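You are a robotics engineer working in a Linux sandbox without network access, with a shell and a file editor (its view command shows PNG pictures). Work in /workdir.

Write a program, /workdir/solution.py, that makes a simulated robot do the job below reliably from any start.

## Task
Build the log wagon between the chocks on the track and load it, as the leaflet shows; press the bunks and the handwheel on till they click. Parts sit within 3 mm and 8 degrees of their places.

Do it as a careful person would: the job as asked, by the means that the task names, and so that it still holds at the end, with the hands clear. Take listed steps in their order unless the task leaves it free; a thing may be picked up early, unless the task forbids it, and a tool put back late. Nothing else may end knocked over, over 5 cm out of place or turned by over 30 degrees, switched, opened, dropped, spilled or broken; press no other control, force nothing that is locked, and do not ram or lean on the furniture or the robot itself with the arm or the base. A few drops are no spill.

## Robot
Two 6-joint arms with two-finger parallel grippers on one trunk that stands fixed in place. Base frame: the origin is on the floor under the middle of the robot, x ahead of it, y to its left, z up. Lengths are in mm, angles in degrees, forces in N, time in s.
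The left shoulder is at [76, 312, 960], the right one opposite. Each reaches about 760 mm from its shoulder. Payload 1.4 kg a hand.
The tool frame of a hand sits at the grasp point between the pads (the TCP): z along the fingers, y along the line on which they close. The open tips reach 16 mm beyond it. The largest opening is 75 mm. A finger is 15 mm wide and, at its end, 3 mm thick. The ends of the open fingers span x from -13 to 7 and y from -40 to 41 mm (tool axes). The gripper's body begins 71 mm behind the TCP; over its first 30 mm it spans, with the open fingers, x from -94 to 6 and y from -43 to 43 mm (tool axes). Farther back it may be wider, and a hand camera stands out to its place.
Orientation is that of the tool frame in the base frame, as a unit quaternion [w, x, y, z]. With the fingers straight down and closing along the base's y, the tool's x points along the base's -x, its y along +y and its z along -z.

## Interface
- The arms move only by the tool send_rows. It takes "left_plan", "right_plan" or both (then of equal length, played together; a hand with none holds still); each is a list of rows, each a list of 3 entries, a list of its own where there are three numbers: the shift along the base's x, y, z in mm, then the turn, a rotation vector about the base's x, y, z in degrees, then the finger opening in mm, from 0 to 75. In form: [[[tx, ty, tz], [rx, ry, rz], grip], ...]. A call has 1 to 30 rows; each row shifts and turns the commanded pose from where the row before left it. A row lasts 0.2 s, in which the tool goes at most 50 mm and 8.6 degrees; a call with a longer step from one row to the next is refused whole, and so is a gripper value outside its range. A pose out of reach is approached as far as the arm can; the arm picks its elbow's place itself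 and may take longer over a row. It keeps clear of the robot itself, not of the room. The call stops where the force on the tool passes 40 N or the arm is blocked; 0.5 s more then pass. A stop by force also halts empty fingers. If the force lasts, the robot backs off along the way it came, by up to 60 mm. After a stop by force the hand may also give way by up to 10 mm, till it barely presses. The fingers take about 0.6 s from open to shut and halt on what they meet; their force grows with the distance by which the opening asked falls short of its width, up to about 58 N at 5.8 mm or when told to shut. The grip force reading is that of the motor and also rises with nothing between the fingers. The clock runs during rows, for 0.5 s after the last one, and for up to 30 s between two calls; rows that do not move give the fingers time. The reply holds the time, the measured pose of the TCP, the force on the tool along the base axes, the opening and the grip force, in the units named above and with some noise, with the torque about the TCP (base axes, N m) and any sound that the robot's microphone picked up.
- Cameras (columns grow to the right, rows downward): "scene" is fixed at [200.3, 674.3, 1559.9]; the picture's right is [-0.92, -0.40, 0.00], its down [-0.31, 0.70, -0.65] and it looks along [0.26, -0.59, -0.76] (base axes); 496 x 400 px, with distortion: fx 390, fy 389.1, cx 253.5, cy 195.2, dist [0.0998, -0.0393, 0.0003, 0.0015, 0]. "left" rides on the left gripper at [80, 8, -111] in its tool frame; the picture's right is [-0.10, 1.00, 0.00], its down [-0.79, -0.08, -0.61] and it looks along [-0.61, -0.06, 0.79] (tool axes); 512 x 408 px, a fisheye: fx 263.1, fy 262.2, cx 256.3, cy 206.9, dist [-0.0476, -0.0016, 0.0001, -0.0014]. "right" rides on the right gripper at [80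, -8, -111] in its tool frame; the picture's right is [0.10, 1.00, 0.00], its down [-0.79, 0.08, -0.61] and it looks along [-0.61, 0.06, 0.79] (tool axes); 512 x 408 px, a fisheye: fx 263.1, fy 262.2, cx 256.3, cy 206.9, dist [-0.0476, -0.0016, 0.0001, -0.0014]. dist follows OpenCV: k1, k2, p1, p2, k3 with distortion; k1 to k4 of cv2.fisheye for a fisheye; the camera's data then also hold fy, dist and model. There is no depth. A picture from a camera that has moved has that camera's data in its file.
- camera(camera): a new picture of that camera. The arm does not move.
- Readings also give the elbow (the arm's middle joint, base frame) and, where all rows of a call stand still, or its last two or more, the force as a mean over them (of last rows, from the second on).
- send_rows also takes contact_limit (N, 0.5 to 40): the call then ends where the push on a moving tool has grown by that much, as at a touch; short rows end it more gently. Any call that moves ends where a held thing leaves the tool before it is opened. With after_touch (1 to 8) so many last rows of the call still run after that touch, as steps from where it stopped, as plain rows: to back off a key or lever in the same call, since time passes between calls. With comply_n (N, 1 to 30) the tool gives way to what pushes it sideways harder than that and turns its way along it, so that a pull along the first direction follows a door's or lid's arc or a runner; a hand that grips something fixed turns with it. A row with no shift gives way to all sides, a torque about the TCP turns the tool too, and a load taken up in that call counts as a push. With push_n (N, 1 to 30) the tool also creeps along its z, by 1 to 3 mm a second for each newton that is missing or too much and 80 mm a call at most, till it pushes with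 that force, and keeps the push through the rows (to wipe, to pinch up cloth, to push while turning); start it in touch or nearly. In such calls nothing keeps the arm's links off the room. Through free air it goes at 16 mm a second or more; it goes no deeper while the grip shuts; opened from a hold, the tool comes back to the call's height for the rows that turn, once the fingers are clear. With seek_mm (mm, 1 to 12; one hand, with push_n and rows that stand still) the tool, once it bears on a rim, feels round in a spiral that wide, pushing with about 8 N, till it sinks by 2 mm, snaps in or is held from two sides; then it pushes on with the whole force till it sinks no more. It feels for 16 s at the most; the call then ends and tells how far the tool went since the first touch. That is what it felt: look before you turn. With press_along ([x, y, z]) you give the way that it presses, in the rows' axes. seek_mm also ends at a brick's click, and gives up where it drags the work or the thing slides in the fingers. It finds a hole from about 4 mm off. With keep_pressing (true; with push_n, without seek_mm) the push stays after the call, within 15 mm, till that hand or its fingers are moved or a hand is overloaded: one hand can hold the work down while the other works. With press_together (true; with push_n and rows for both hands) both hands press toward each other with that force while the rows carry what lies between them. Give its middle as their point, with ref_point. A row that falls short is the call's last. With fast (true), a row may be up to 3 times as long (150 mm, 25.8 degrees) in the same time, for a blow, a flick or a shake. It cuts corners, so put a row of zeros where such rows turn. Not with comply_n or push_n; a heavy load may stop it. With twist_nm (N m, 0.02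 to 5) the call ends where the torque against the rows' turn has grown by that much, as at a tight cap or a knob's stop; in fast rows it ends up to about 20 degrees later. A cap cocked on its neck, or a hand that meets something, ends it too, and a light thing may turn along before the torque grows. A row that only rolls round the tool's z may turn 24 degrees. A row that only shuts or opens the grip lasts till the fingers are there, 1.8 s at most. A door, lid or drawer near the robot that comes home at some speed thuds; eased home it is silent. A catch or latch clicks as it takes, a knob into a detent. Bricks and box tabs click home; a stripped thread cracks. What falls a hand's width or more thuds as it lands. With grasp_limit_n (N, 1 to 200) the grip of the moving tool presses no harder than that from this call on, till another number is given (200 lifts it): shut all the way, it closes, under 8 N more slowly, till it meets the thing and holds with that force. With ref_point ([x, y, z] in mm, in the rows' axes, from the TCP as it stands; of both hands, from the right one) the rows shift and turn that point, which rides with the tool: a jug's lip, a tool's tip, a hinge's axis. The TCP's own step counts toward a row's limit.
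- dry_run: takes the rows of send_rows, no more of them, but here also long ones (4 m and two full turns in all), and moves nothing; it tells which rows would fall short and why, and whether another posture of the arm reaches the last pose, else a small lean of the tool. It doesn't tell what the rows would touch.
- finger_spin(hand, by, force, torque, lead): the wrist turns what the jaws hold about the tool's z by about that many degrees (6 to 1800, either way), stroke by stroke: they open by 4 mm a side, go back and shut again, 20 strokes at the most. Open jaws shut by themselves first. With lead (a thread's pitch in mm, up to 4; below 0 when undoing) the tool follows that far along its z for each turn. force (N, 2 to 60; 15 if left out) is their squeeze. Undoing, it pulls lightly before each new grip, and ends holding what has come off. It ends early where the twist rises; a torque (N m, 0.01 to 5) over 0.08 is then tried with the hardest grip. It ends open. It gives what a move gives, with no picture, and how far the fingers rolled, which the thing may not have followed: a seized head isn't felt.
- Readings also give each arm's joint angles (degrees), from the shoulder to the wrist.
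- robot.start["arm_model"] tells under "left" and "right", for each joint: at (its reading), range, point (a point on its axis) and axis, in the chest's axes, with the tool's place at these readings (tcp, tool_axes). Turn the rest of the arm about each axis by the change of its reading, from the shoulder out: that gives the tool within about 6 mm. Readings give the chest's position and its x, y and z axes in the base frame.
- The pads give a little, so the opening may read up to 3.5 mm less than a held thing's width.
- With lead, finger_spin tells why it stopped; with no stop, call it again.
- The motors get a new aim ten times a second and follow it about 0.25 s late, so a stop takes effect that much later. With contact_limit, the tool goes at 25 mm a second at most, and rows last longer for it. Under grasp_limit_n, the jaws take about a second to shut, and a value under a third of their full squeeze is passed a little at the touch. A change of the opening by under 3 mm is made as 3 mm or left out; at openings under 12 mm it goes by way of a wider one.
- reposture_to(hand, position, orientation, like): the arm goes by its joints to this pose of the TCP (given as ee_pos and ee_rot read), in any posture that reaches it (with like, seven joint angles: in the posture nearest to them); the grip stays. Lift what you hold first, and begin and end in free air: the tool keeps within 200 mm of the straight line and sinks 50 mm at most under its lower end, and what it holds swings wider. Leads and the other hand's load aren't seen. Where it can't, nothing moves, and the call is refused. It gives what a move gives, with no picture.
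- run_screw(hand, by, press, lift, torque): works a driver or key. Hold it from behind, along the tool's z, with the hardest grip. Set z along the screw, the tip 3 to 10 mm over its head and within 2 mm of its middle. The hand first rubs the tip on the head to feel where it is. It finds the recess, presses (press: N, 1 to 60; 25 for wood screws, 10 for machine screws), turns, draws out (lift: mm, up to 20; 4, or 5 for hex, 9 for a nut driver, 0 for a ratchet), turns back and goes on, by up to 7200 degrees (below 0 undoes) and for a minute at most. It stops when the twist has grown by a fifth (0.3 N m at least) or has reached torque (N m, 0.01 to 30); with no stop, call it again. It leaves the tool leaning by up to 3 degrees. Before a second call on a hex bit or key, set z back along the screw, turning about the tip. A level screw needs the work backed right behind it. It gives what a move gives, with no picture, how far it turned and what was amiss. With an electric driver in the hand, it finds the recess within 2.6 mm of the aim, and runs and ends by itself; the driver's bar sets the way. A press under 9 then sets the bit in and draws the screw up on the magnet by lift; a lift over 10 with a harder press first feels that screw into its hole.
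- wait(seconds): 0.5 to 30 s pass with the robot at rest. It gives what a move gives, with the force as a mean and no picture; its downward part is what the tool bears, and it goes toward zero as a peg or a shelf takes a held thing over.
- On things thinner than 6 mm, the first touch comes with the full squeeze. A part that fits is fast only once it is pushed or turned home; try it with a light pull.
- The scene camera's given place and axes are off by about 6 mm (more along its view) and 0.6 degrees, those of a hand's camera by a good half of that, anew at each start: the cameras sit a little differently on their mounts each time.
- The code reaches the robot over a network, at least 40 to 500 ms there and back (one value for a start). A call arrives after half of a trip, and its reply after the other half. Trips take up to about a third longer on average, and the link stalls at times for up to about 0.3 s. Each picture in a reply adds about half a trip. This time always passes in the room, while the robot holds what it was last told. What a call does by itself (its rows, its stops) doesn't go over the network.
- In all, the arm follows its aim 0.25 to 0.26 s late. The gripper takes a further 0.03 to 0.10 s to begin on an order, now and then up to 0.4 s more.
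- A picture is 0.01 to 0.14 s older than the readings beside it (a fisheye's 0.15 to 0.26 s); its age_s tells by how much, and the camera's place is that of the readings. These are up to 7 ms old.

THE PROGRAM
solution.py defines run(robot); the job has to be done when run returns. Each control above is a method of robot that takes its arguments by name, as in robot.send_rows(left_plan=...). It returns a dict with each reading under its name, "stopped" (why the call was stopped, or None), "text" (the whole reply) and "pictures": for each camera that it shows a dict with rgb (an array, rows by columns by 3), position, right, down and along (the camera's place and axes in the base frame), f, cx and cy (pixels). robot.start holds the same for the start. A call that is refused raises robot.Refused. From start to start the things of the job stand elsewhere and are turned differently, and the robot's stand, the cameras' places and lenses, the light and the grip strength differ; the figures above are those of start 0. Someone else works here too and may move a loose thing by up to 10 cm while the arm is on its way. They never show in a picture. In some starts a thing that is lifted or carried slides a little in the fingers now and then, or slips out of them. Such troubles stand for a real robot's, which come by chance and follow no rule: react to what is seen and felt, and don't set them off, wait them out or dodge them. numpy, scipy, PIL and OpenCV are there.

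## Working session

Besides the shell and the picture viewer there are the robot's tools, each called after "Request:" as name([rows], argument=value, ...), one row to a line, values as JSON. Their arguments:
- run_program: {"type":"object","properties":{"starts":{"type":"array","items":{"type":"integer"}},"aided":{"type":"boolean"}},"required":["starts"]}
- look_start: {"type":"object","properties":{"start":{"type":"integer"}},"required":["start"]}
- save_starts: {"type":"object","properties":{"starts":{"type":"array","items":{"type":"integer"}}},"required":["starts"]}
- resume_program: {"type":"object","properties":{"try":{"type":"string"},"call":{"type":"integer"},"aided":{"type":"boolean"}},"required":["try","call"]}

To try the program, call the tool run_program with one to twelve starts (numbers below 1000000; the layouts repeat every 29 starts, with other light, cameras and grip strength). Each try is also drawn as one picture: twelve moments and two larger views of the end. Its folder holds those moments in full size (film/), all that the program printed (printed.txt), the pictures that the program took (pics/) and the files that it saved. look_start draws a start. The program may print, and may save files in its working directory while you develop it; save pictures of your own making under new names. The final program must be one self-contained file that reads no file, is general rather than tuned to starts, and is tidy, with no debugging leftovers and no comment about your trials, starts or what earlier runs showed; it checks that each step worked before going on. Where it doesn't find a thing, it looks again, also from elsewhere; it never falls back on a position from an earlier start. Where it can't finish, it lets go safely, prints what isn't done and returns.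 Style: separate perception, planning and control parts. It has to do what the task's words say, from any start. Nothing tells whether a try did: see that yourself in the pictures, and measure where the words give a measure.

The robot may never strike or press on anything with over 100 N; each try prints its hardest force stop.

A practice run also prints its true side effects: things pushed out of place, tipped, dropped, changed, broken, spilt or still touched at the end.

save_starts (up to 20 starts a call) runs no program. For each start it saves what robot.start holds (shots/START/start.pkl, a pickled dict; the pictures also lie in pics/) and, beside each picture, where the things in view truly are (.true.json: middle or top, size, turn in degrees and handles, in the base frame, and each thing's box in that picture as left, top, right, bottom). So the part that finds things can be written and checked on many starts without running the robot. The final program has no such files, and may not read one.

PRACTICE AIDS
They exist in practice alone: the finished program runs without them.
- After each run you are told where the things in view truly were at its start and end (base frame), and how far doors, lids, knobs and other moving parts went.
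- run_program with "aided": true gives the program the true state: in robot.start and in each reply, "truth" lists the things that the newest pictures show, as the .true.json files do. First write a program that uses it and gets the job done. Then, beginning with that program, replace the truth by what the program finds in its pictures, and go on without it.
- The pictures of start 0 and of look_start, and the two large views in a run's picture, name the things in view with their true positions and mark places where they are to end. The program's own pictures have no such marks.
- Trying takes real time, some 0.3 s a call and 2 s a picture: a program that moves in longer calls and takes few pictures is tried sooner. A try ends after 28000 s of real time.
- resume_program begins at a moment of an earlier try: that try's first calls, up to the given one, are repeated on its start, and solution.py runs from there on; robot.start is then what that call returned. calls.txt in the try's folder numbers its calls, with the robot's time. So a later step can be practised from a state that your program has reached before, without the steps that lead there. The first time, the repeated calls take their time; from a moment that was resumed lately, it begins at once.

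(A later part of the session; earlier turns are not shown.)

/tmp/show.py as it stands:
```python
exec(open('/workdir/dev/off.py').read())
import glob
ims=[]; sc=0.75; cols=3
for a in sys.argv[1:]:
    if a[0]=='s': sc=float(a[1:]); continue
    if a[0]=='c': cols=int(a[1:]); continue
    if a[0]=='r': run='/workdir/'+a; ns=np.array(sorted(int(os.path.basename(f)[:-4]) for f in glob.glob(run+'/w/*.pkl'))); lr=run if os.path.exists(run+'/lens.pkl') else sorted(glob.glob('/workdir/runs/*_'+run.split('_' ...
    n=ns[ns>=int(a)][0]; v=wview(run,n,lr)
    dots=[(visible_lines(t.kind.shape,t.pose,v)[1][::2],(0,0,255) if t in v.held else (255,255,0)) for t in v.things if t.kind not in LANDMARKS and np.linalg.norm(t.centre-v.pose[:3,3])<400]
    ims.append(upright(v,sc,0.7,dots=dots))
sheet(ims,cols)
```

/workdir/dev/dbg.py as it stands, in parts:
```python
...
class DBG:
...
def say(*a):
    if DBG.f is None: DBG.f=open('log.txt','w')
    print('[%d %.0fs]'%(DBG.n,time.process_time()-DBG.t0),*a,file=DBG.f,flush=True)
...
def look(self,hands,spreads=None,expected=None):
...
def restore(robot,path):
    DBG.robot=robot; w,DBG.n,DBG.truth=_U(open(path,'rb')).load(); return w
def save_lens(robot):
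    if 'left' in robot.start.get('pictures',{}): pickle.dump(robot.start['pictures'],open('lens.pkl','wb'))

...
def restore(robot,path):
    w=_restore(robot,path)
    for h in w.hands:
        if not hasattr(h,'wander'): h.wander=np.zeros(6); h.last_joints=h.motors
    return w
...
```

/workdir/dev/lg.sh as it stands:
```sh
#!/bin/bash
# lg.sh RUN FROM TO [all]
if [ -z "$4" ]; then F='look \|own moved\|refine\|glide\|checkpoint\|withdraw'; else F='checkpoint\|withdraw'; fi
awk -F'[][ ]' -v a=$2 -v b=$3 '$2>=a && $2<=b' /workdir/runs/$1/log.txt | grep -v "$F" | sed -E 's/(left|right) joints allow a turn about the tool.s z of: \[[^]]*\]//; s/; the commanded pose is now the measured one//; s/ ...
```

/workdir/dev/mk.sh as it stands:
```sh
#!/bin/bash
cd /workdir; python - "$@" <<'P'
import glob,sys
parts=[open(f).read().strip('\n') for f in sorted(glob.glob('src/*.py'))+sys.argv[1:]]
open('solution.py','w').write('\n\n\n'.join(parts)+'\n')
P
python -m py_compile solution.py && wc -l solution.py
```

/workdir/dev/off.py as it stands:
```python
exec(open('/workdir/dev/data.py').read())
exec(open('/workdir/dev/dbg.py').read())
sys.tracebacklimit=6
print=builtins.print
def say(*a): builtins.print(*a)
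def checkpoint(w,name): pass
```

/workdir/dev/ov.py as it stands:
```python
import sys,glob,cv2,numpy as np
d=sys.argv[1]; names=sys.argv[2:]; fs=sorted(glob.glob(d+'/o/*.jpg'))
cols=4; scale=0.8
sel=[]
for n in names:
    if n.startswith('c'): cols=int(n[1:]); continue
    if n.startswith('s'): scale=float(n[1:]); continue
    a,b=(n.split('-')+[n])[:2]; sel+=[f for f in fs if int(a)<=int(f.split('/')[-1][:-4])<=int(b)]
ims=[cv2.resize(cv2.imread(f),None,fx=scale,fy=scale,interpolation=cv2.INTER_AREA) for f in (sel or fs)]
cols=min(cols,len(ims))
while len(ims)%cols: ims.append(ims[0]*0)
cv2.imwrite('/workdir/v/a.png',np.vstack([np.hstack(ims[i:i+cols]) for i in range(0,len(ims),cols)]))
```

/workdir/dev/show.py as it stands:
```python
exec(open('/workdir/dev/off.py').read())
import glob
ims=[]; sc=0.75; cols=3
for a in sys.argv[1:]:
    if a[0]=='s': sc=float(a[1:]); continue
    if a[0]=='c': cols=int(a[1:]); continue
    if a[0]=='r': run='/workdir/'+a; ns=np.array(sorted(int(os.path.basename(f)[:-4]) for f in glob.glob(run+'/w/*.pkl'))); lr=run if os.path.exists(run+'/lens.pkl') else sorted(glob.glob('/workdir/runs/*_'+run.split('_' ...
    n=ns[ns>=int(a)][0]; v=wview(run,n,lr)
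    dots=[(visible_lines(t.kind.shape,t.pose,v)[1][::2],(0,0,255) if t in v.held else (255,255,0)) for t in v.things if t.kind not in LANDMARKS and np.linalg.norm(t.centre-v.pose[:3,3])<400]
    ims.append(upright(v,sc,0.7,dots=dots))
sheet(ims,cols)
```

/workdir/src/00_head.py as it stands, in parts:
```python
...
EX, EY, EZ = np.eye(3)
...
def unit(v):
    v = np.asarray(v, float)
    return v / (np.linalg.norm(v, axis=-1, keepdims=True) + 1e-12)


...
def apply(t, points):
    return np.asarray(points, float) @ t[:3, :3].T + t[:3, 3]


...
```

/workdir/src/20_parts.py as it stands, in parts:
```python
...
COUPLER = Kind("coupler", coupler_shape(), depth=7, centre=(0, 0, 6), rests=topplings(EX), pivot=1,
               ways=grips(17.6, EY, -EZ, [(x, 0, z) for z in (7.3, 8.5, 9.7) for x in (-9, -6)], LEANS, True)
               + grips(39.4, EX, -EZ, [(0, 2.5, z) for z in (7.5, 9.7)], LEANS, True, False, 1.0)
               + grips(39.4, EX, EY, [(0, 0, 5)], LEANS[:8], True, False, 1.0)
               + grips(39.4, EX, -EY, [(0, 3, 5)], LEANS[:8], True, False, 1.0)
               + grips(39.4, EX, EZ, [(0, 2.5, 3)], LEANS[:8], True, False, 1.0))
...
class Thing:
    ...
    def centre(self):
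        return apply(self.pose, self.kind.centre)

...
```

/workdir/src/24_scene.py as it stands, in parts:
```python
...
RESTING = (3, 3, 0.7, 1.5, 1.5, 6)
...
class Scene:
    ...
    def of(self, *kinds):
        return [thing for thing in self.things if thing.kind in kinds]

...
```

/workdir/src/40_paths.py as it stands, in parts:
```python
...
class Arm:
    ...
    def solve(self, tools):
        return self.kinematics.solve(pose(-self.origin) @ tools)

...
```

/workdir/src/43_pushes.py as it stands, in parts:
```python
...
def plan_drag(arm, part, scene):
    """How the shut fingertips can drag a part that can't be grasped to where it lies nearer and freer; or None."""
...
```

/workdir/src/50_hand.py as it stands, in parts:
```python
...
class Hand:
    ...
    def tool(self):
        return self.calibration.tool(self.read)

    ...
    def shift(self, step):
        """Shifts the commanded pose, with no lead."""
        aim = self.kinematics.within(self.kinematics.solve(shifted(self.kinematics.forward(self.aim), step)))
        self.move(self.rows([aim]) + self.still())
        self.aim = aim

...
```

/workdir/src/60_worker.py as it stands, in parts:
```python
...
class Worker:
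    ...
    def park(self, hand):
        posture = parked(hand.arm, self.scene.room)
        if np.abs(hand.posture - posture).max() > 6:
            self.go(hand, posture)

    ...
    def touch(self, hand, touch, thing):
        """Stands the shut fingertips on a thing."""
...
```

```bash
cd /workdir; W=200 dev/lg.sh 045_start24 309 325 a; grep -nE "^ ?3(19|2[0-4])\b" runs/045_start24/calls.txt | cut -c1-330; rm -f v/a.png; python3 dev/show.py s0.9 c3 runs/045_start24 $(ls runs/045_start24/w | sed 's/.pkl//' | awk '$1>308 && $1<327' | head -3) 2>&1 | tail -3
```

```text
312 look 312 left share 0.92 innov [-1.2 -1.56 2.24 -0.22 -0.31 -0.3 ] doubt 0.24
312 coupler 0.57/160 own moved [-0.06 0.02 -0. -1.28 0.15 -0.33] at [793.48 390.54 741.69]
314 look 314 left share 0.92 innov [-1.35 -0.05 -0.29 0.09 0.22 0. ] doubt 0.23
314 coupler 0.56/144 own moved [ 0.26 0.51 0.06 0.66 0.14 -0.35] at [793.74 391.04 741.75]
322 glide left left 1.3 off [ 1.03 -0.28] F [0.3 0.1 2.2] 8 calls
324 drag [-82.21 25.26 0. ]
319:319 526.5 s send_rows
320:320 527.6 s send_rows
321:321 528.6 s send_rows
322:322 529.6 s send_rows
323:323 534.8 s send_rows
324:324 536.6 s send_rows
```

View /workdir/v/a.png

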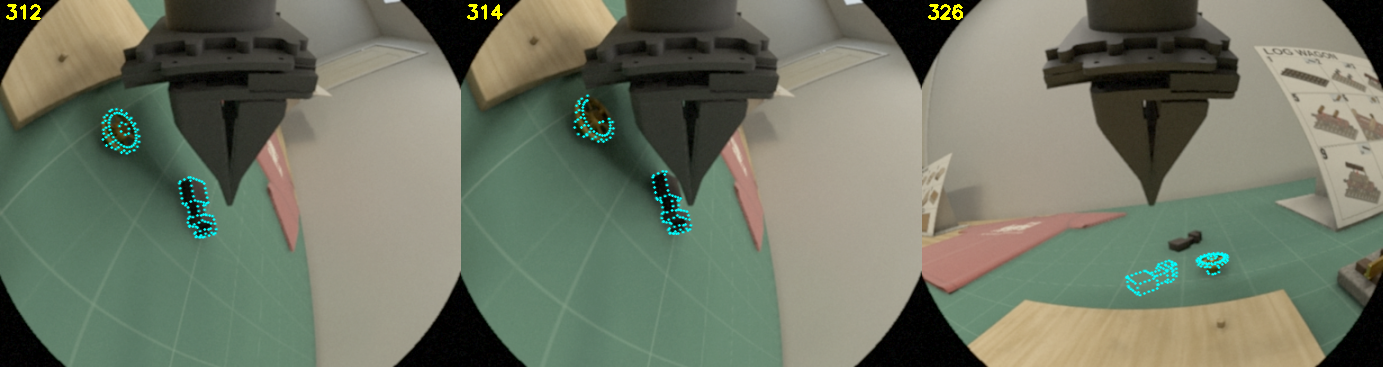

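```bash
cd /workdir; for f in runs/0[34]*/log.txt; do grep -q " drag \[" $f && { echo "== $f"; grep -E -B7 -A14 " drag \[" $f | grep -E " drag \[|search|own moved" | awk '/ drag /{print prev; print; d=1} /search/{if(d)print; d=0} {prev=$0}' | sed -E 's/ +/ /g; s/ [0-9]+s\]/]/; s/own moved.*at/at/' | tr '\n' ' ' | cut -c1-420; echo; }; done 2>&1 | tail -24
```

```text
== runs/040_start3/log.txt
[404] coupler 0.70/143 at [799.5 341.6 741.61] [409] drag [-66.37 -22.24 0. ] [415] search [799.13 341.25 741.68] [418] coupler 0.67/131 at [799.2 341.73 741.49] [423] drag [-66.39 -22.2 0. ] [429] search [798.57 340.95 741.46] [432] coupler 0.69/142 at [798.51 341.74 741.28] [437] drag [-66.4 -22.16 0. ] [443] search [797.97 340.86 741.52] [446] coupler 0.69/133 at [797.78 341.35 741.38] [451] drag [-49.91 -3. 0. ] 

== runs/045_start24/log.txt
[314] coupler 0.56/144 at [793.74 391.04 741.75] [324] drag [-82.21 25.26 0. ] [341] coupler 0.56/148 at [792.84 390.88 741.93] [352] drag [-82.21 25.26 0. ] [369] coupler 0.61/92 at [791.46 391.81 742.15] [379] drag [-74.56 22.9 0. ] [391] search [791.04 390.69 741.83] [396] coupler 0.59/140 at [791.17 391.05 741.87] [407] drag [-74.57 22.89 0. ] [424] coupler 0.57/140 at [789.56 391.9 741.85] [433] drag [-74.6 22.7
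```

```bash
cd /workdir; cat > /tmp/main.py <<'E'
def run(robot):
    DBG.robot=robot; w=restore(robot,'../045_start24/cp_0308.pkl'); w.link.reading=robot.start; save_lens(robot)
    hand=w.left; part=max(w.scene.of(COUPLER),key=lambda t:t.centre[0])
    d=plan_drag(hand.arm,part,w.scene); say('drag',d.shift,'tool z',d.touch.tool[:3,2],'x',d.touch.tool[:3,0],'tip',d.touch.tip,'q',hand.arm.solve(d.touch.tool))
    w.park(w.right); w.touch(hand,d.touch,part)
    def rep(tag):
        w.look([hand],{part:RESTING}); say('REP',tag,'tip',apply(hand.tool,d.touch.tip),'part',part.centre,'F',hand.force)
    rep('touch')
    for k in range(3):
        hand.shift(-2.5*EZ); rep('down')
    for k in range(6):
        hand.shift(unit(d.shift)*5); rep('pull')
E
dev/mk.sh dev/dbg.py /tmp/main.py
```

```text
2996 solution.py
```

Request:
resume_program(try="045_start24", call=308)

```text
start 24: the program ran to its end; ended at 541 s after 33 calls; force stops 0; side effects: wa coupler is still touched; picture: runs/046_start24/film.png
truly, at the start (base frame, mm): wheelset middle [417.0, -25.0, 764.0], turned -129.0 degrees; wheelset middle [447.0, -132.0, 768.0], turned -86.0 degrees; wagon frame middle [526.0, 453.0, 785.0], turned 0.0 degrees; knuckle coupler middle [557.0, 365.0, 756.0], turned -90.0 degrees; knuckle coupler middle [776.0, 391.0, 748.0], turned -51.0 degrees; stake middle [403.0, 366.0, 783.0], turned -90.0 degrees; stake middle [440.0, 365.0, 783.0], turned -90.0 degrees; stake middle [477.0, 365.0, 783.0], turned -90.0 degrees; stake middle [514.0, 365.0, 783.0], turned -90.0 degrees; log middle [644.0, -132.0, 765.0], turned -86.0 degrees; log middle [588.0, -136.0, 765.0], turned -86.0 degrees; log middle [532.0, -140.0, 765.0], turned -86.0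 degrees; log bunk middle [451.0, -186.0, 757.0], turned -86.0 degrees; log bunk middle [454.0, -234.0, 757.0], turned -86.0 degrees; brake handwheel middle [702.0, 370.0, 748.0], turned -144.0 degrees; wheel and log board middle [530.0, -140.0, 748.0], turned -86.0 degrees
truly, at the end (base frame, mm): wheelset middle [585.0, 202.0, 784.0], turned -89.0 degrees; wheelset middle [586.0, 98.0, 784.0], turned -89.0 degrees; wagon frame middle [585.0, 150.0, 810.0], turned -89.0 degrees; knuckle coupler middle [582.0, 276.0, 803.0], turned 92.0 degrees; knuckle coupler middle [775.0, 391.0, 748.0], turned -51.0 degrees; stake middle [403.0, 366.0, 783.0], turned -90.0 degrees; stake middle [440.0, 365.0, 783.0], turned -90.0 degrees; stake middle [477.0, 365.0, 783.0], turned -90.0 degrees; stake middle [514.0, 365.0, 783.0], turned -90.0 degrees; log middle [644.0, -132.0, 765.0], turned -86.0 degrees; log middle [588.0, -136.0, 765.0], turned -86.0 degrees; log middle [532.0, -140.0, 765.0], turned -86.0 degrees; log bunk middle [451.0, -186.0, 757.0], turned -86.0 degrees; log bunk middle [454.0, -234.0, 757.0], turned -86.0 degrees; brake handwheel middle [702.0, 370.0, 748.0], turned -144.0 degrees; wagon frame board middle [526.0, 413.0, 752.0], turned -90.0 degrees
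```

```bash
cd /workdir; grep -E "REP|drag|glide" runs/046_start24/log.txt | sed -E 's/ +/ /g; s/ [0-9]+s\]/]/' | cut -c1-220; rm -f v/a.png; python3 dev/ov.py runs/046_start24 315-345 s0.6 c5 2>&1 | tail -1
```

```text
[308] drag [-82.21 25.26 0. ] tool z [ 0.8 0.32 -0.5 ] x [ 0.37 -0.93 -0. ] tip [ 1. 2.33 16. ] q [ -7.08 85.08 42.69 -6.95 102.71 97.49]
[322] glide left left 0.9 off [0.39 0.53] F [1.2 0.4 1.5] 8 calls
[323] REP touch tip [799.18 390.37 753.94] part [794.07 391.25 747.81] F [1.2 0.4 1.5]
[325] REP down tip [800.15 390.43 753.88] part [794. 391.2 747.8] F [-2.5 0.1 3.4]
[327] REP down tip [801.24 390.55 753.84] part [793.96 391.22 747.8 ] F [-6.3 -0.5 5.1]
[329] REP down tip [802.14 390.6 753.82] part [794. 391.13 747.8 ] F [-5.5 -1.1 5. ]
[331] REP pull tip [800.25 390.33 753.68] part [794.07 391.23 747.81] F [6.6 0. 0. ]
[333] REP pull tip [796.54 390.54 753.67] part [794.11 391.2 747.81] F [ 6.5 -0.3 -1.5]
[335] REP pull tip [791.53 391.05 751.47] part [794. 391.17 747.8 ] F [ 7. 1.7 -0.3]
[337] REP pull tip [786.96 392.19 751.52] part [793.97 391.2 747.8 ] F [ 6.8 -0.2 0.7]
[339] REP pull tip [782.57 393.48 751.45] part [793.77 391.21 747.78] F [ 6.9 1. -0.1]
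[341] REP pull tip [777.31 396.85 751.46] part [793.36 390.78 747.7 ] F [6. 0.2 0.4]
```

View /workdir/v/a.png

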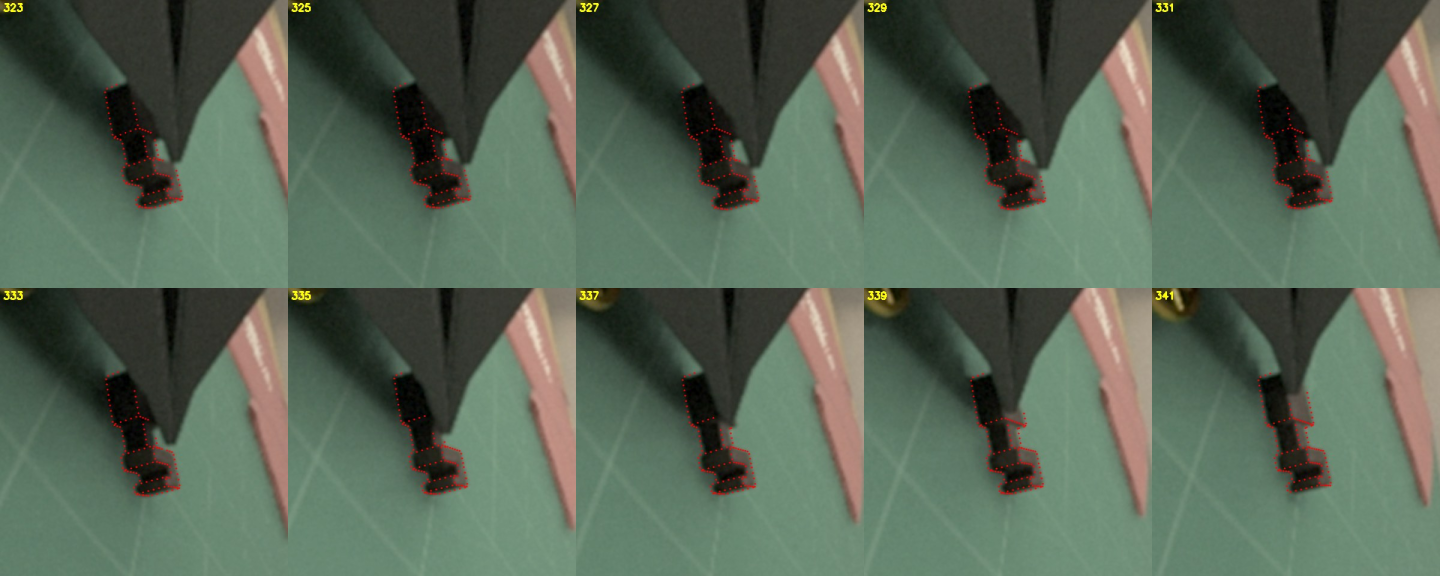

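```bash
cd /workdir && cp -r src dev/src_bak4 && wc -l src/* && cat /tmp/main.py | head -120 && df -h . | tail -1
```

```text
   101 src/00_head.py
   160 src/05_solids.py
   176 src/10_camera.py
    52 src/12_fingers.py
   158 src/15_fit.py
    57 src/16_register.py
   264 src/20_parts.py
   257 src/22_find.py
   105 src/24_scene.py
   154 src/30_arm.py
   192 src/40_paths.py
   182 src/42_grasps.py
    84 src/43_pushes.py
   237 src/50_hand.py
   177 src/60_worker.py
   133 src/61_search.py
   159 src/62_place.py
   178 src/70_job.py
  2826 total
def run(robot):
    DBG.robot=robot; w=restore(robot,'../045_start24/cp_0308.pkl'); w.link.reading=robot.start; save_lens(robot)
    hand=w.left; part=max(w.scene.of(COUPLER),key=lambda t:t.centre[0])
    d=plan_drag(hand.arm,part,w.scene); say('drag',d.shift,'tool z',d.touch.tool[:3,2],'x',d.touch.tool[:3,0],'tip',d.touch.tip,'q',hand.arm.solve(d.touch.tool))
    w.park(w.right); w.touch(hand,d.touch,part)
    def rep(tag):
        w.look([hand],{part:RESTING}); say('REP',tag,'tip',apply(hand.tool,d.touch.tip),'part',part.centre,'F',hand.force)
    rep('touch')
    for k in range(3):
        hand.shift(-2.5*EZ); rep('down')
    for k in range(6):
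        hand.shift(unit(d.shift)*5); rep('pull')
/dev/vda        252G   12G   70G  15% /
```

```bash
cd /workdir && cat src/00_head.py src/20_parts.py src/43_pushes.py
```

```text
"""Builds the log wagon on the chocked track and loads it, as the leaflet shows.

Perception registers each hand picture to the grid of the cutting mat and fits models of the parts to it.
Planning chooses grasps that the arms can reach at both the pick and the place, clear of everything else.
Control drives the soft arms by their readings and checks each step. Lengths in mm, angles in degrees.
"""
import collections
import contextlib
import copy
import itertools

import cv2
import numpy as np
from scipy import linalg, ndimage
from scipy.sparse import csgraph
from scipy.spatial.transform import Rotation

# ======================================================================================================
# Geometry
# ======================================================================================================

EX, EY, EZ = np.eye(3)
SIDES = (-1, 1)


def unit(v):
    v = np.asarray(v, float)
    return v / (np.linalg.norm(v, axis=-1, keepdims=True) + 1e-12)


def turn(rotvec_rad):
    return cv2.Rodrigues(np.asarray(rotvec_rad, float))[0]


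def turns(axis, radians):
    """Rotation matrices about one unit axis, for an array of angles."""
    cross = np.cross(np.eye(3), axis)
    angle = np.asarray(radians, float)[..., None, None]
    return np.eye(3) + np.sin(angle) * cross + (1 - np.cos(angle)) * (cross @ cross)


def about(axis, degrees):
    return turn(unit(axis) * np.radians(degrees))


def rotvec(rot):
    return Rotation.from_matrix(rot).as_rotvec()


def pose(position=(0, 0, 0), rot=None):
    t = np.eye(4)
    t[:3, 3] = position
    if rot is not None:
        t[:3, :3] = rot
    return t


def flat_pose(x, y, z, yaw=0.0):
    return pose((x, y, z), about(EZ, yaw))


def spun(axis, degrees):
    return pose(rot=about(axis, degrees))


def inverse(t):
    return pose(-t[:3, :3].T @ t[:3, 3], t[:3, :3].T)


def apply(t, points):
    return np.asarray(points, float) @ t[:3, :3].T + t[:3, 3]


def shifted(t, shift):
    return pose(t[:3, 3] + shift, t[:3, :3])


def nudged(t, step):
    """The pose shifted by step[:3] and turned about its own origin by the rotation vector step[3:] (rad)."""
    return pose(t[:3, 3] + step[:3], turn(step[3:]) @ t[:3, :3])


def difference(a, b):
    """The step that nudges pose b into pose a."""
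    return np.r_[a[:3, 3] - b[:3, 3], rotvec(a[:3, :3] @ b[:3, :3].T)]


def gap(a, b):
    """Distance (mm) and angle (degrees) between two poses."""
    step = difference(a, b)
    return np.linalg.norm(step[:3]), np.degrees(np.linalg.norm(step[3:]))


def yaw_of(t):
    return np.degrees(np.arctan2(t[1, 0], t[0, 0]))


def wrapped(value, period=360.0):
    return (value + period / 2) % period - period / 2


# ======================================================================================================
# The kit: shapes of the things, and their places on the wagon
# ======================================================================================================

BOARD_Z = 8.0
AXLE_X = 52.0
AXLE_Z = 42.0
SEAT_Z = 9.5
DECK_Z = 41.0
STAFF = (98.0, -26.0)


def both_ways(half):
    return -half, half


def track_shape():
    parts = [box(both_ways(140), both_ways(55), (0, 10.5))]
    parts += [box(28.1 * (k - 4.5) + np.array([-6, 6]), both_ways(46), (9, 14)) for k in range(10)]
    for side in SIDES:
        rail = 24 * side + np.array([-1.4, 1.4])
        parts.append(box(both_ways(140), rail, (13, 26)))
        parts += [box(a * AXLE_X + b * np.array([14.3, 19]), rail, (25, 32)) for a in SIDES for b in SIDES]
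    return Shape(union(parts), 5.0)


def frame_shape():
    parts = [box(both_ways(93), both_ways(7), (29.5, DECK_Z)), cylinder((*STAFF, 40), (*STAFF, 70.8), 2.5)]
    for s in SIDES:
        parts += [box(both_ways(93), (30 * s, 38 * s), (29.5, DECK_Z)), box((92.2 * s, 104 * s), both_ways(38), (22.6, DECK_Z)),
                  box((43 * s, 61 * s), both_ways(31), (29.5, DECK_Z)), box((48.1 * s, 55.9 * s), both_ways(11.9), (40, 49)),
                  box((100 * s, 124 * s), both_ways(10), (18.6, 22)), box((110.2 * s, 117.8 * s), both_ways(3.8), (21, 29))]
        for r in SIDES:
            parts.append(box((41 * s, 63 * s), (30 * r, 37 * r), (SEAT_Z + 3, 30)))
            parts += [box(AXLE_X * s + k * np.array([3.5, 11]), (30 * r, 37 * r), (0, 14)) for k in SIDES]
    return Shape(union(parts), 3.5)


def wheelset_shape():
    parts = [cylinder((0, -38, 0), (0, 38, 0), 3)]
    for s in SIDES:
        parts += [cylinder((0, a * s, 0), (0, b * s, 0), r) for a, b, r in ((20.3, 21.2, 18), (21, 27.6, 16))]
    return Shape(union(parts), 3.0, rings=[((0, 27.9 * s, 0), 13.2, s * EY) for s in SIDES])


def coupler_shape():
    return Shape(union([box((-19.7, -2.8), both_ways(8.85), (0, 9.6)), box((-4, 8), both_ways(3.9), (0.2, 8.2)),
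                        box((7.4, 12.4), both_ways(7.65), (0.3, 11.8)), box((12, 19.8), (2.5, 7.65), (0.3, 11.8)),
                        box((16.8, 19.8), (-2.5, 3.5), (0.3, 11.8))]), 1.8)


def handwheel_shape():
    hub = cylinder((0, 0, 0), (0, 0, 10.5), 4.8) + cylinder((0, 0, 11), (0, 0, 13), 3.6)
    return Shape(hub + cylinder((0, 0, 9.9), (0, 0, 12), 12.5), 2.0, rings=[((0, 0, 12), 10.1, EZ)])


def bunk_shape():
    holes = [((0, 35 * s, 14), 3.15, EZ) for s in SIDES]
    return Shape(box(both_ways(8.9), both_ways(43.9), (0, 14)), 3.0, rings=holes,
                 slot=box(both_ways(4.1), both_ways(12.1), (0, 8)))


def stake_shape():
    return Shape(cylinder((0, 0, 9.2), (0, 0, 60), 3.7) + cylinder((0, 0, 0.3), (0, 0, 10), 2.85), 2.0)


def log_shape():
    return Shape(cylinder((-75, 0, 0), (75, 0, 0), 15), 4.0)


def frame_board_shape():
    return Shape(box(both_ways(90), both_ways(145), (0, BOARD_Z)) + box((39.6, 57.5), (-138, 5), (7, 20)), 6.0)


def stake_holes():
    return [pose((48.4, y, 12)) for y in (-122, -85, -48, -11)]


def log_board_shape():
    return Shape(box(both_ways(110), both_ways(145), (0, BOARD_Z)), 6.0)


def leaflet_shape():
    lean = pose((-97, 0, 0), about(EY, 27.5))
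    return Shape(box((0, 150), both_ways(210), (0, 297)).at(lean), 9.0, box((0, 0.8), both_ways(210), (0, 297)).at(lean))


PAD = np.array([0.5, 0.0, 10.5])
Grip = collections.namedtuple("Grip", "pose width cost fitting rough", defaults=[False])
Rest = collections.namedtuple("Rest", "released settled")


def way_out(tool):
    """The way in which open fingers leave a part: as nearly upward as their pads allow."""
    return unit(EZ - tool[:3, 1] * tool[2, 1])


def grips(width, closing, down, points, leans, both_hands=False, fitting=True, cost=0.0):
    """Ways to hold a part, with the middle of the pads at each point; the first is the best.

    A lean turns the hand about the line on which it closes, its camera going down. Only a fitting grip
    serves to put the part in its place."""
    found = []
    for sign, (rank, point), lean in itertools.product(SIDES if both_hands else (1,), enumerate(points), leans):
        y = sign * np.array(closing, float)
        rot = np.array([np.cross(y, down), y, down]).T @ about(EY, -lean)
        found.append(Grip(pose(point - rot @ PAD, rot), width, cost + 0.25 * rank + ((lean - 10) / 28) ** 2, fitting))
    return found


def turnings(axis, step, flip=None):
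    spins = [spun(axis, angle) for angle in range(0, 360, step)]
    return spins if flip is None else spins + [spun(flip, 180) @ spin for spin in spins]


UPRIGHT = [(EX, 0, 0, 0)]


def topplings(axis):
    """A block stands upright, or is let go at a tilt about an axis and falls onto the nearest side."""
    return UPRIGHT + [(axis, settled + 32 * side, settled, 3) for settled in (0, 90, -90) for side in SIDES]


class Kind:
    """A kind of part: its shape, the turns that leave it the same, how to hold it and lay it, and how deep it goes in.

    A rest is an axis, the angles about it at which the part is let go and settles, and the height that it falls.
    One with a pivot also goes in a little tilted about that line along its x, which lets the arm reach farther."""

    def __init__(self, name, shape, symmetries=(np.eye(4),), ways=(), depth=0.0, centre=(0, 0, 0), axis=None,
                 rests=UPRIGHT, pivot=None):
        self.name, self.shape, self.depth, self.centre, self.axis = name, shape, depth, np.array(centre, float), axis
        self.symmetries, self.grips = np.array(symmetries), list(ways)
        self.tilts = {} if pivot is None else {
            angle: pose(pivot * EZ) @ spun(EX, angle) @ pose(-pivot * EZ) for angle in (-7, -5, -3, 3, 5, 7)}
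        self.radius = np.linalg.norm(shape.hull - self.centre, axis=1).max()
        self.rests = [Rest(self.lying(about(line, released), height), self.lying(about(line, settled)))
                      for line, released, settled, height in rests]

    def lying(self, rot, height=0.0):
        """The pose in which it has its middle over the origin and its lowest point at a height."""
        return pose((*-(rot @ self.centre)[:2], height - (self.shape.hull @ rot[2]).min()), rot)

    def nearest(self, t, goal):
        """Of the poses that look like t, the one that is turned least from the goal."""
        alike = t @ self.symmetries
        best = alike[(alike[:, :3, :3] * goal[:3, :3]).sum((1, 2)).argmax()]
        if self.axis is None:
            return best
        return best @ spun(self.axis, np.degrees(rotvec(best[:3, :3].T @ goal[:3, :3]) @ self.axis))


LEANS = (*range(-40, 40, 10), *range(35, 66, 5))
TRACK = Kind("track", track_shape(), turnings(EZ, 180))
LEAFLET = Kind("leaflet", leaflet_shape(), centre=(-90, 0, 15))
FRAME_BOARD = Kind("frame board", frame_board_shape())
LOG_BOARD = Kind("log board", log_board_shape(), turnings(EZ, 180))
LANDMARKS = (TRACK, FRAME_BOARD, LOG_BOARD, LEAFLET)
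WHEELSET = Kind("wheelset", wheelset_shape(), turnings(EY, 10, EZ),
                grips(6, EX, -EZ, [(0, y, 0) for y in (0, 4, -4, 8, -8)], range(0, 56, 5)), 8, axis=EY)
FRAME = Kind("frame", frame_shape(), ways=grips(14, EY, -EZ, [(x, 0, 35) for x in (0, 14, -14)], LEANS, True),
             depth=14, centre=(0, 0, 35.5), pivot=14)
COUPLER = Kind("coupler", coupler_shape(), depth=7, centre=(0, 0, 6), rests=topplings(EX), pivot=1,
               ways=grips(17.6, EY, -EZ, [(x, 0, z) for z in (7.3, 8.5, 9.7) for x in (-9, -6)], LEANS, True)
               + grips(39.4, EX, -EZ, [(0, 2.5, z) for z in (7.5, 9.7)], LEANS, True, False, 1.0)
               + grips(39.4, EX, EY, [(0, 0, 5)], LEANS[:8], True, False, 1.0)
               + grips(39.4, EX, -EY, [(0, 3, 5)], LEANS[:8], True, False, 1.0)
               + grips(39.4, EX, EZ, [(0, 2.5, 3)], LEANS[:8], True, False, 1.0))
BUNK = Kind("bunk", bunk_shape(), turnings(EZ, 180), depth=8, centre=(0, 0, 7), rests=topplings(EY),
            ways=grips(18, EX, -EZ, [(0, y, z) for y in (0, 12, -12) for z in (8.5, 10.5)], LEANS)
            + grips(14, EZ, EX, [(x, y, 7) for x in (-5, -2) for y in (0, 22, -22)], LEANS[2:7], True, False, 1.0)
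            + grips(18, EX, EZ, [(0, y, z) for z in (2.5, 5) for y in (0, 22, -22)], LEANS[2:7], False, False, 1.0))
HANDWHEEL = Kind("handwheel", handwheel_shape(), turnings(EZ, 10), depth=7, centre=(0, 0, 6.5), axis=EZ,
                 rests=UPRIGHT + [(EX, tilt, 52, height) for tilt, height in ((60, 3), (72, 3), (84, 3), (88, 14))],
                 ways=grips(25.5, EY, -EZ, [(0, 0, 9.5), (0, 0, 11)], LEANS)
                 + grips(9.6, EY, EZ, [(0, 0, 1.5), (0, 0, 0)], LEANS[:3] + LEANS[-7:], False, False, 1.0))
STAKE = Kind("stake", stake_shape(), turnings(EZ, 10), depth=9, centre=(0, 0, 30), axis=EZ, rests=[(EX, 90, 90, 0)],
             ways=grips(7.8, EY, -EZ, [(0, 0, 46), (0, 0, 53)], LEANS)
             + grips(7.8, EY, -EZ, [(-4.6, 0, 44)], range(55, 91, 5))
             + grips(7.8, EY, -EZ, [(4.6, 0, 44)], range(-55, -29, 5), cost=3.0)
             + grips(7.8, EY, EX, [(-4.4, 0, 34)], LEANS[2:9], True, False, 1.0))
LOG = Kind("log", log_shape(), turnings(EX, 10, EZ),
           grips(30, EY, -EZ, [(x, 0, z) for x in (0, 14, -14) for z in (0.5, 2.5)], range(-30, 51, 10)), 10, axis=EX)


class Thing:
    """A thing in the room. One that sits on another goes along with it."""

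    def __init__(self, kind, t, carrier=None):
        self.kind, self.carrier, self.doubted = kind, carrier, False
        self.pose = t

    @property
    def pose(self):
        return self.own if self.carrier is None else self.carrier.pose @ self.own

    @pose.setter
    def pose(self, t):
        self.own = t if self.carrier is None else inverse(self.carrier.pose) @ t

    @property
    def centre(self):
        return apply(self.pose, self.kind.centre)

    @property
    def solids(self):
        return self.kind.shape.body.at(self.pose)

    def mount_on(self, carrier):
        t = self.pose
        self.carrier = carrier
        self.pose = t

    def rides_on(self, other):
        return self is other or isinstance(self.carrier, Thing) and self.carrier.rides_on(other)


class Place:
    """Where a part belongs, on the part in the place below. Its way there is straight down, or slants at first."""

    def __init__(self, name, kind, below, own, slant=(0, 0, 0), entry=20.0):
        self.name, self.kind, self.below, self.own, self.part = name, kind, below, own, None
        self.slant, self.entry = np.array(slant, float), kind.depth + entry
        self.snaps, self.clicked = kind in (BUNK, HANDWHEEL), False

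    def over(self, height=0.0):
        aside = self.slant * np.clip(height - self.kind.depth, 0, 22)
        return self.below.part.pose @ pose(height * EZ + aside) @ self.own

    def miss(self, part):
        """How far a part is from the place: a shift in the place's axes, and an angle."""
        t = self.kind.nearest(inverse(self.over()) @ part.pose, np.eye(4))
        return t[:3, 3], gap(t, np.eye(4))[1]

    def holds(self, part):
        """Whether a part is in the place; one that snaps in may still have to be pressed home."""
        shift, angle = self.miss(part)
        shift[2] -= np.clip(shift[2], 0, self.snaps * (self.kind.depth - 4.5))
        return np.linalg.norm(shift) < 3.1 and angle < 10

    @property
    def filled(self):
        return self.part is not None and (self.clicked or self.holds(self.part))

    @property
    def done(self):
        return self.clicked if self.snaps else self.filled


def wagon_places(track):
    """The places of the leaflet's steps, in their order; x runs along the track to the right, y away from the robot."""
    ground = Place("track", TRACK, None, track.pose)
    ground.part, ends = track, {"left": -1, "right": 1}
    wheelsets = [Place(f"{end} wheelset", WHEELSET, ground, pose((s * AXLE_X, 0, AXLE_Z))) for end, s in ends.items()]
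    frame = Place("frame", FRAME, ground, pose((0, 0, AXLE_Z - SEAT_Z)))
    couplers = [Place(f"{end} coupler", COUPLER, frame, flat_pose(s * 125.5, 0, 22, 90 - 90 * s), (0.25 * s, 0, 0))
                for end, s in ends.items()]
    bunks = [Place(f"{end} bunk", BUNK, frame, pose((s * AXLE_X, 0, DECK_Z))) for end, s in ends.items()]
    handwheel = Place("handwheel", HANDWHEEL, frame, pose((*STAFF, 64)))
    stakes = [Place(f"{row} stake of the {bunk.name}", STAKE, bunk, pose((0, 35 * s, 4.3)))
              for row, s in (("far", 1), ("near", -1)) for bunk in bunks[::-1]]
    logs = [Place(f"{row} log", LOG, frame, pose((0, 15.4 * s, 70)), (0, -0.35 * s, 0), 48) for row, s in (("far", 1), ("near", -1))]
    logs.append(Place("top log", LOG, frame, pose((0, 0, 95.7))))
    return [*wheelsets, frame, *couplers, *bunks, handwheel, *stakes, *logs]
# ======================================================================================================
# Planning: work with the shut fingertips
# ======================================================================================================

TIP_CORNERS = np.array([(x, y, 16.0) for x in (-4.5, 6.5) for y in (-2.4, 2.4)])
Touch = collections.namedtuple("Touch", "cost arm tool tip")
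Drag = collections.namedtuple("Drag", "cost touch shift")


def touches(arm, point, yaws, leans, rolls):
    """Ways to stand the shut fingertips on a point, the most upright and least stretched first."""
    bearing = np.degrees(np.arctan2(*(point - arm.base)[1::-1]))
    yaw, lean, roll = np.radians(np.array(list(itertools.product(bearing + np.array(yaws), leans, rolls))).T)
    tools = np.tile(np.eye(4), (len(yaw), 1, 1))
    tools[:, :3, :3] = turns(EZ, yaw) @ turns(EY, -lean) @ DOWN @ turns(EZ, roll)
    heights = tools[:, 2, :3] @ TIP_CORNERS.T
    weights = np.exp(heights.min(1, keepdims=True) - heights)
    tips = weights / weights.sum(1, keepdims=True) @ TIP_CORNERS
    tools[:, :3, 3] = point - np.einsum("nij,nj->ni", tools[:, :3, :3], tips)
    q = arm.solve(tools)
    spare = arm.spare(q)
    costs = (lean / 0.45) ** 2 + (np.maximum(16 - spare, 0) / 9) ** 2 + (np.maximum(q[:, 0] - 45, 0) / 12) ** 2
    return [Touch(costs[k], arm, tools[k], tips[k]) for k in np.argsort(costs) if spare[k] > -3 and q[k, 0] < 67]


def first_roomy(options, obstacles, shifts, need):
    """The first of the touches that has room with its tool at each of these shifts, or None."""
    for first in range(0, len(options), 60):
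        left = options[first:first + 60]
        for shift in shifts:
            if left:
                arm = left[0].arm
                q = arm.solve(pose(shift) @ np.array([touch.tool for touch in left]))
                fine = (arm.clearance(q, 0, obstacles) > need) & (arm.spare(q) > -4)
                left = list(itertools.compress(left, fine))
        if left:
            return left[0]
    return None


def plan_touch(arm, point, obstacles):
    """How the shut fingertips can bear straight down on a point; or None."""
    options = touches(arm, point, range(-180, 180, 30), range(0, 51, 10), range(-180, 180, 20))
    return first_roomy(options, obstacles, np.outer((4, 12, HOVER), EZ), 2)


def top_of(solids, point):
    """The highest point of the solids over a point, or None."""
    points = point + np.outer(np.arange(45, -10, -0.5), EZ)
    return next(iter(points[solids.distance(points) < 0]), None)


def plan_snapping(arm, other, place, scene):
    """How one arm's fingertips bear on the part in a place, and the other's on the wagon's other half; or None."""
    solids, end = scene.solids(), np.sign(place.own[0, 3])
    press = plan_touch(arm, top_of(place.part.solids, place.part.centre), scene.room + solids)
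    if press is None:
        return None
    pressing = union(arm.solids(arm.solve(shifted(press.tool, height * EZ)), 0) for height in (0, HOVER))
    spots = apply(place.below.part.pose, [(-end * x, 0, DECK_Z) for x in (22, AXLE_X)])
    options = (plan_touch(other, top_of(solids, spot), scene.room + solids + pressing.grown(ARMS_APART)) for spot in spots)
    steady = min(filter(None, options), key=lambda touch: touch.cost, default=None)
    return steady and (press, steady)


def plan_drag(arm, part, scene):
    """How the shut fingertips can drag a part that can't be grasped to where it lies nearer and freer; or None."""
    others, skin = scene.solids(part), apply(part.pose, part.kind.shape.skin) + 2.5 * EZ
    inward, ways = unit((arm.base - part.centre) * [1, 1, 0]), []
    for angle, length in itertools.product(range(-180, 180, 12), range(14, 121, 8)):
        shift = length * about(EZ, angle) @ inward
        if others.distance(np.concatenate([skin + share * shift for share in np.linspace(0.2, 1, 9)])).min() > 1:
            end = part.centre + shift
            reach, room = np.linalg.norm((end - arm.base)[:2]), others.distance(skin + shift + 9 * EZ).min()
            stretch = np.interp(reach, (150, 260, 560, 645, 750), (11, 0, 0, 7, 60))
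            ways.append((stretch + np.interp(room, (0, 8, 40), (12, 5, 0)) + length / 40, shift))
    for cost, shift in sorted(ways, key=lambda way: way[0])[:12]:
        for behind in (4, 0, -4, -8):
            point = top_of(part.solids, part.centre - behind * unit(shift))
            options = [] if point is None else touches(arm, point, (-15, 0, 15), range(0, 73, 4), range(-100, 101, 10))
            touch = first_roomy(options, scene.room + others, [0 * EZ, shift, shift / 2, 12 * EZ, shift + 20 * EZ], 1)
            if touch:
                return Drag(cost + touch.cost / 3 - behind / 4, touch, shift)
    return None
```

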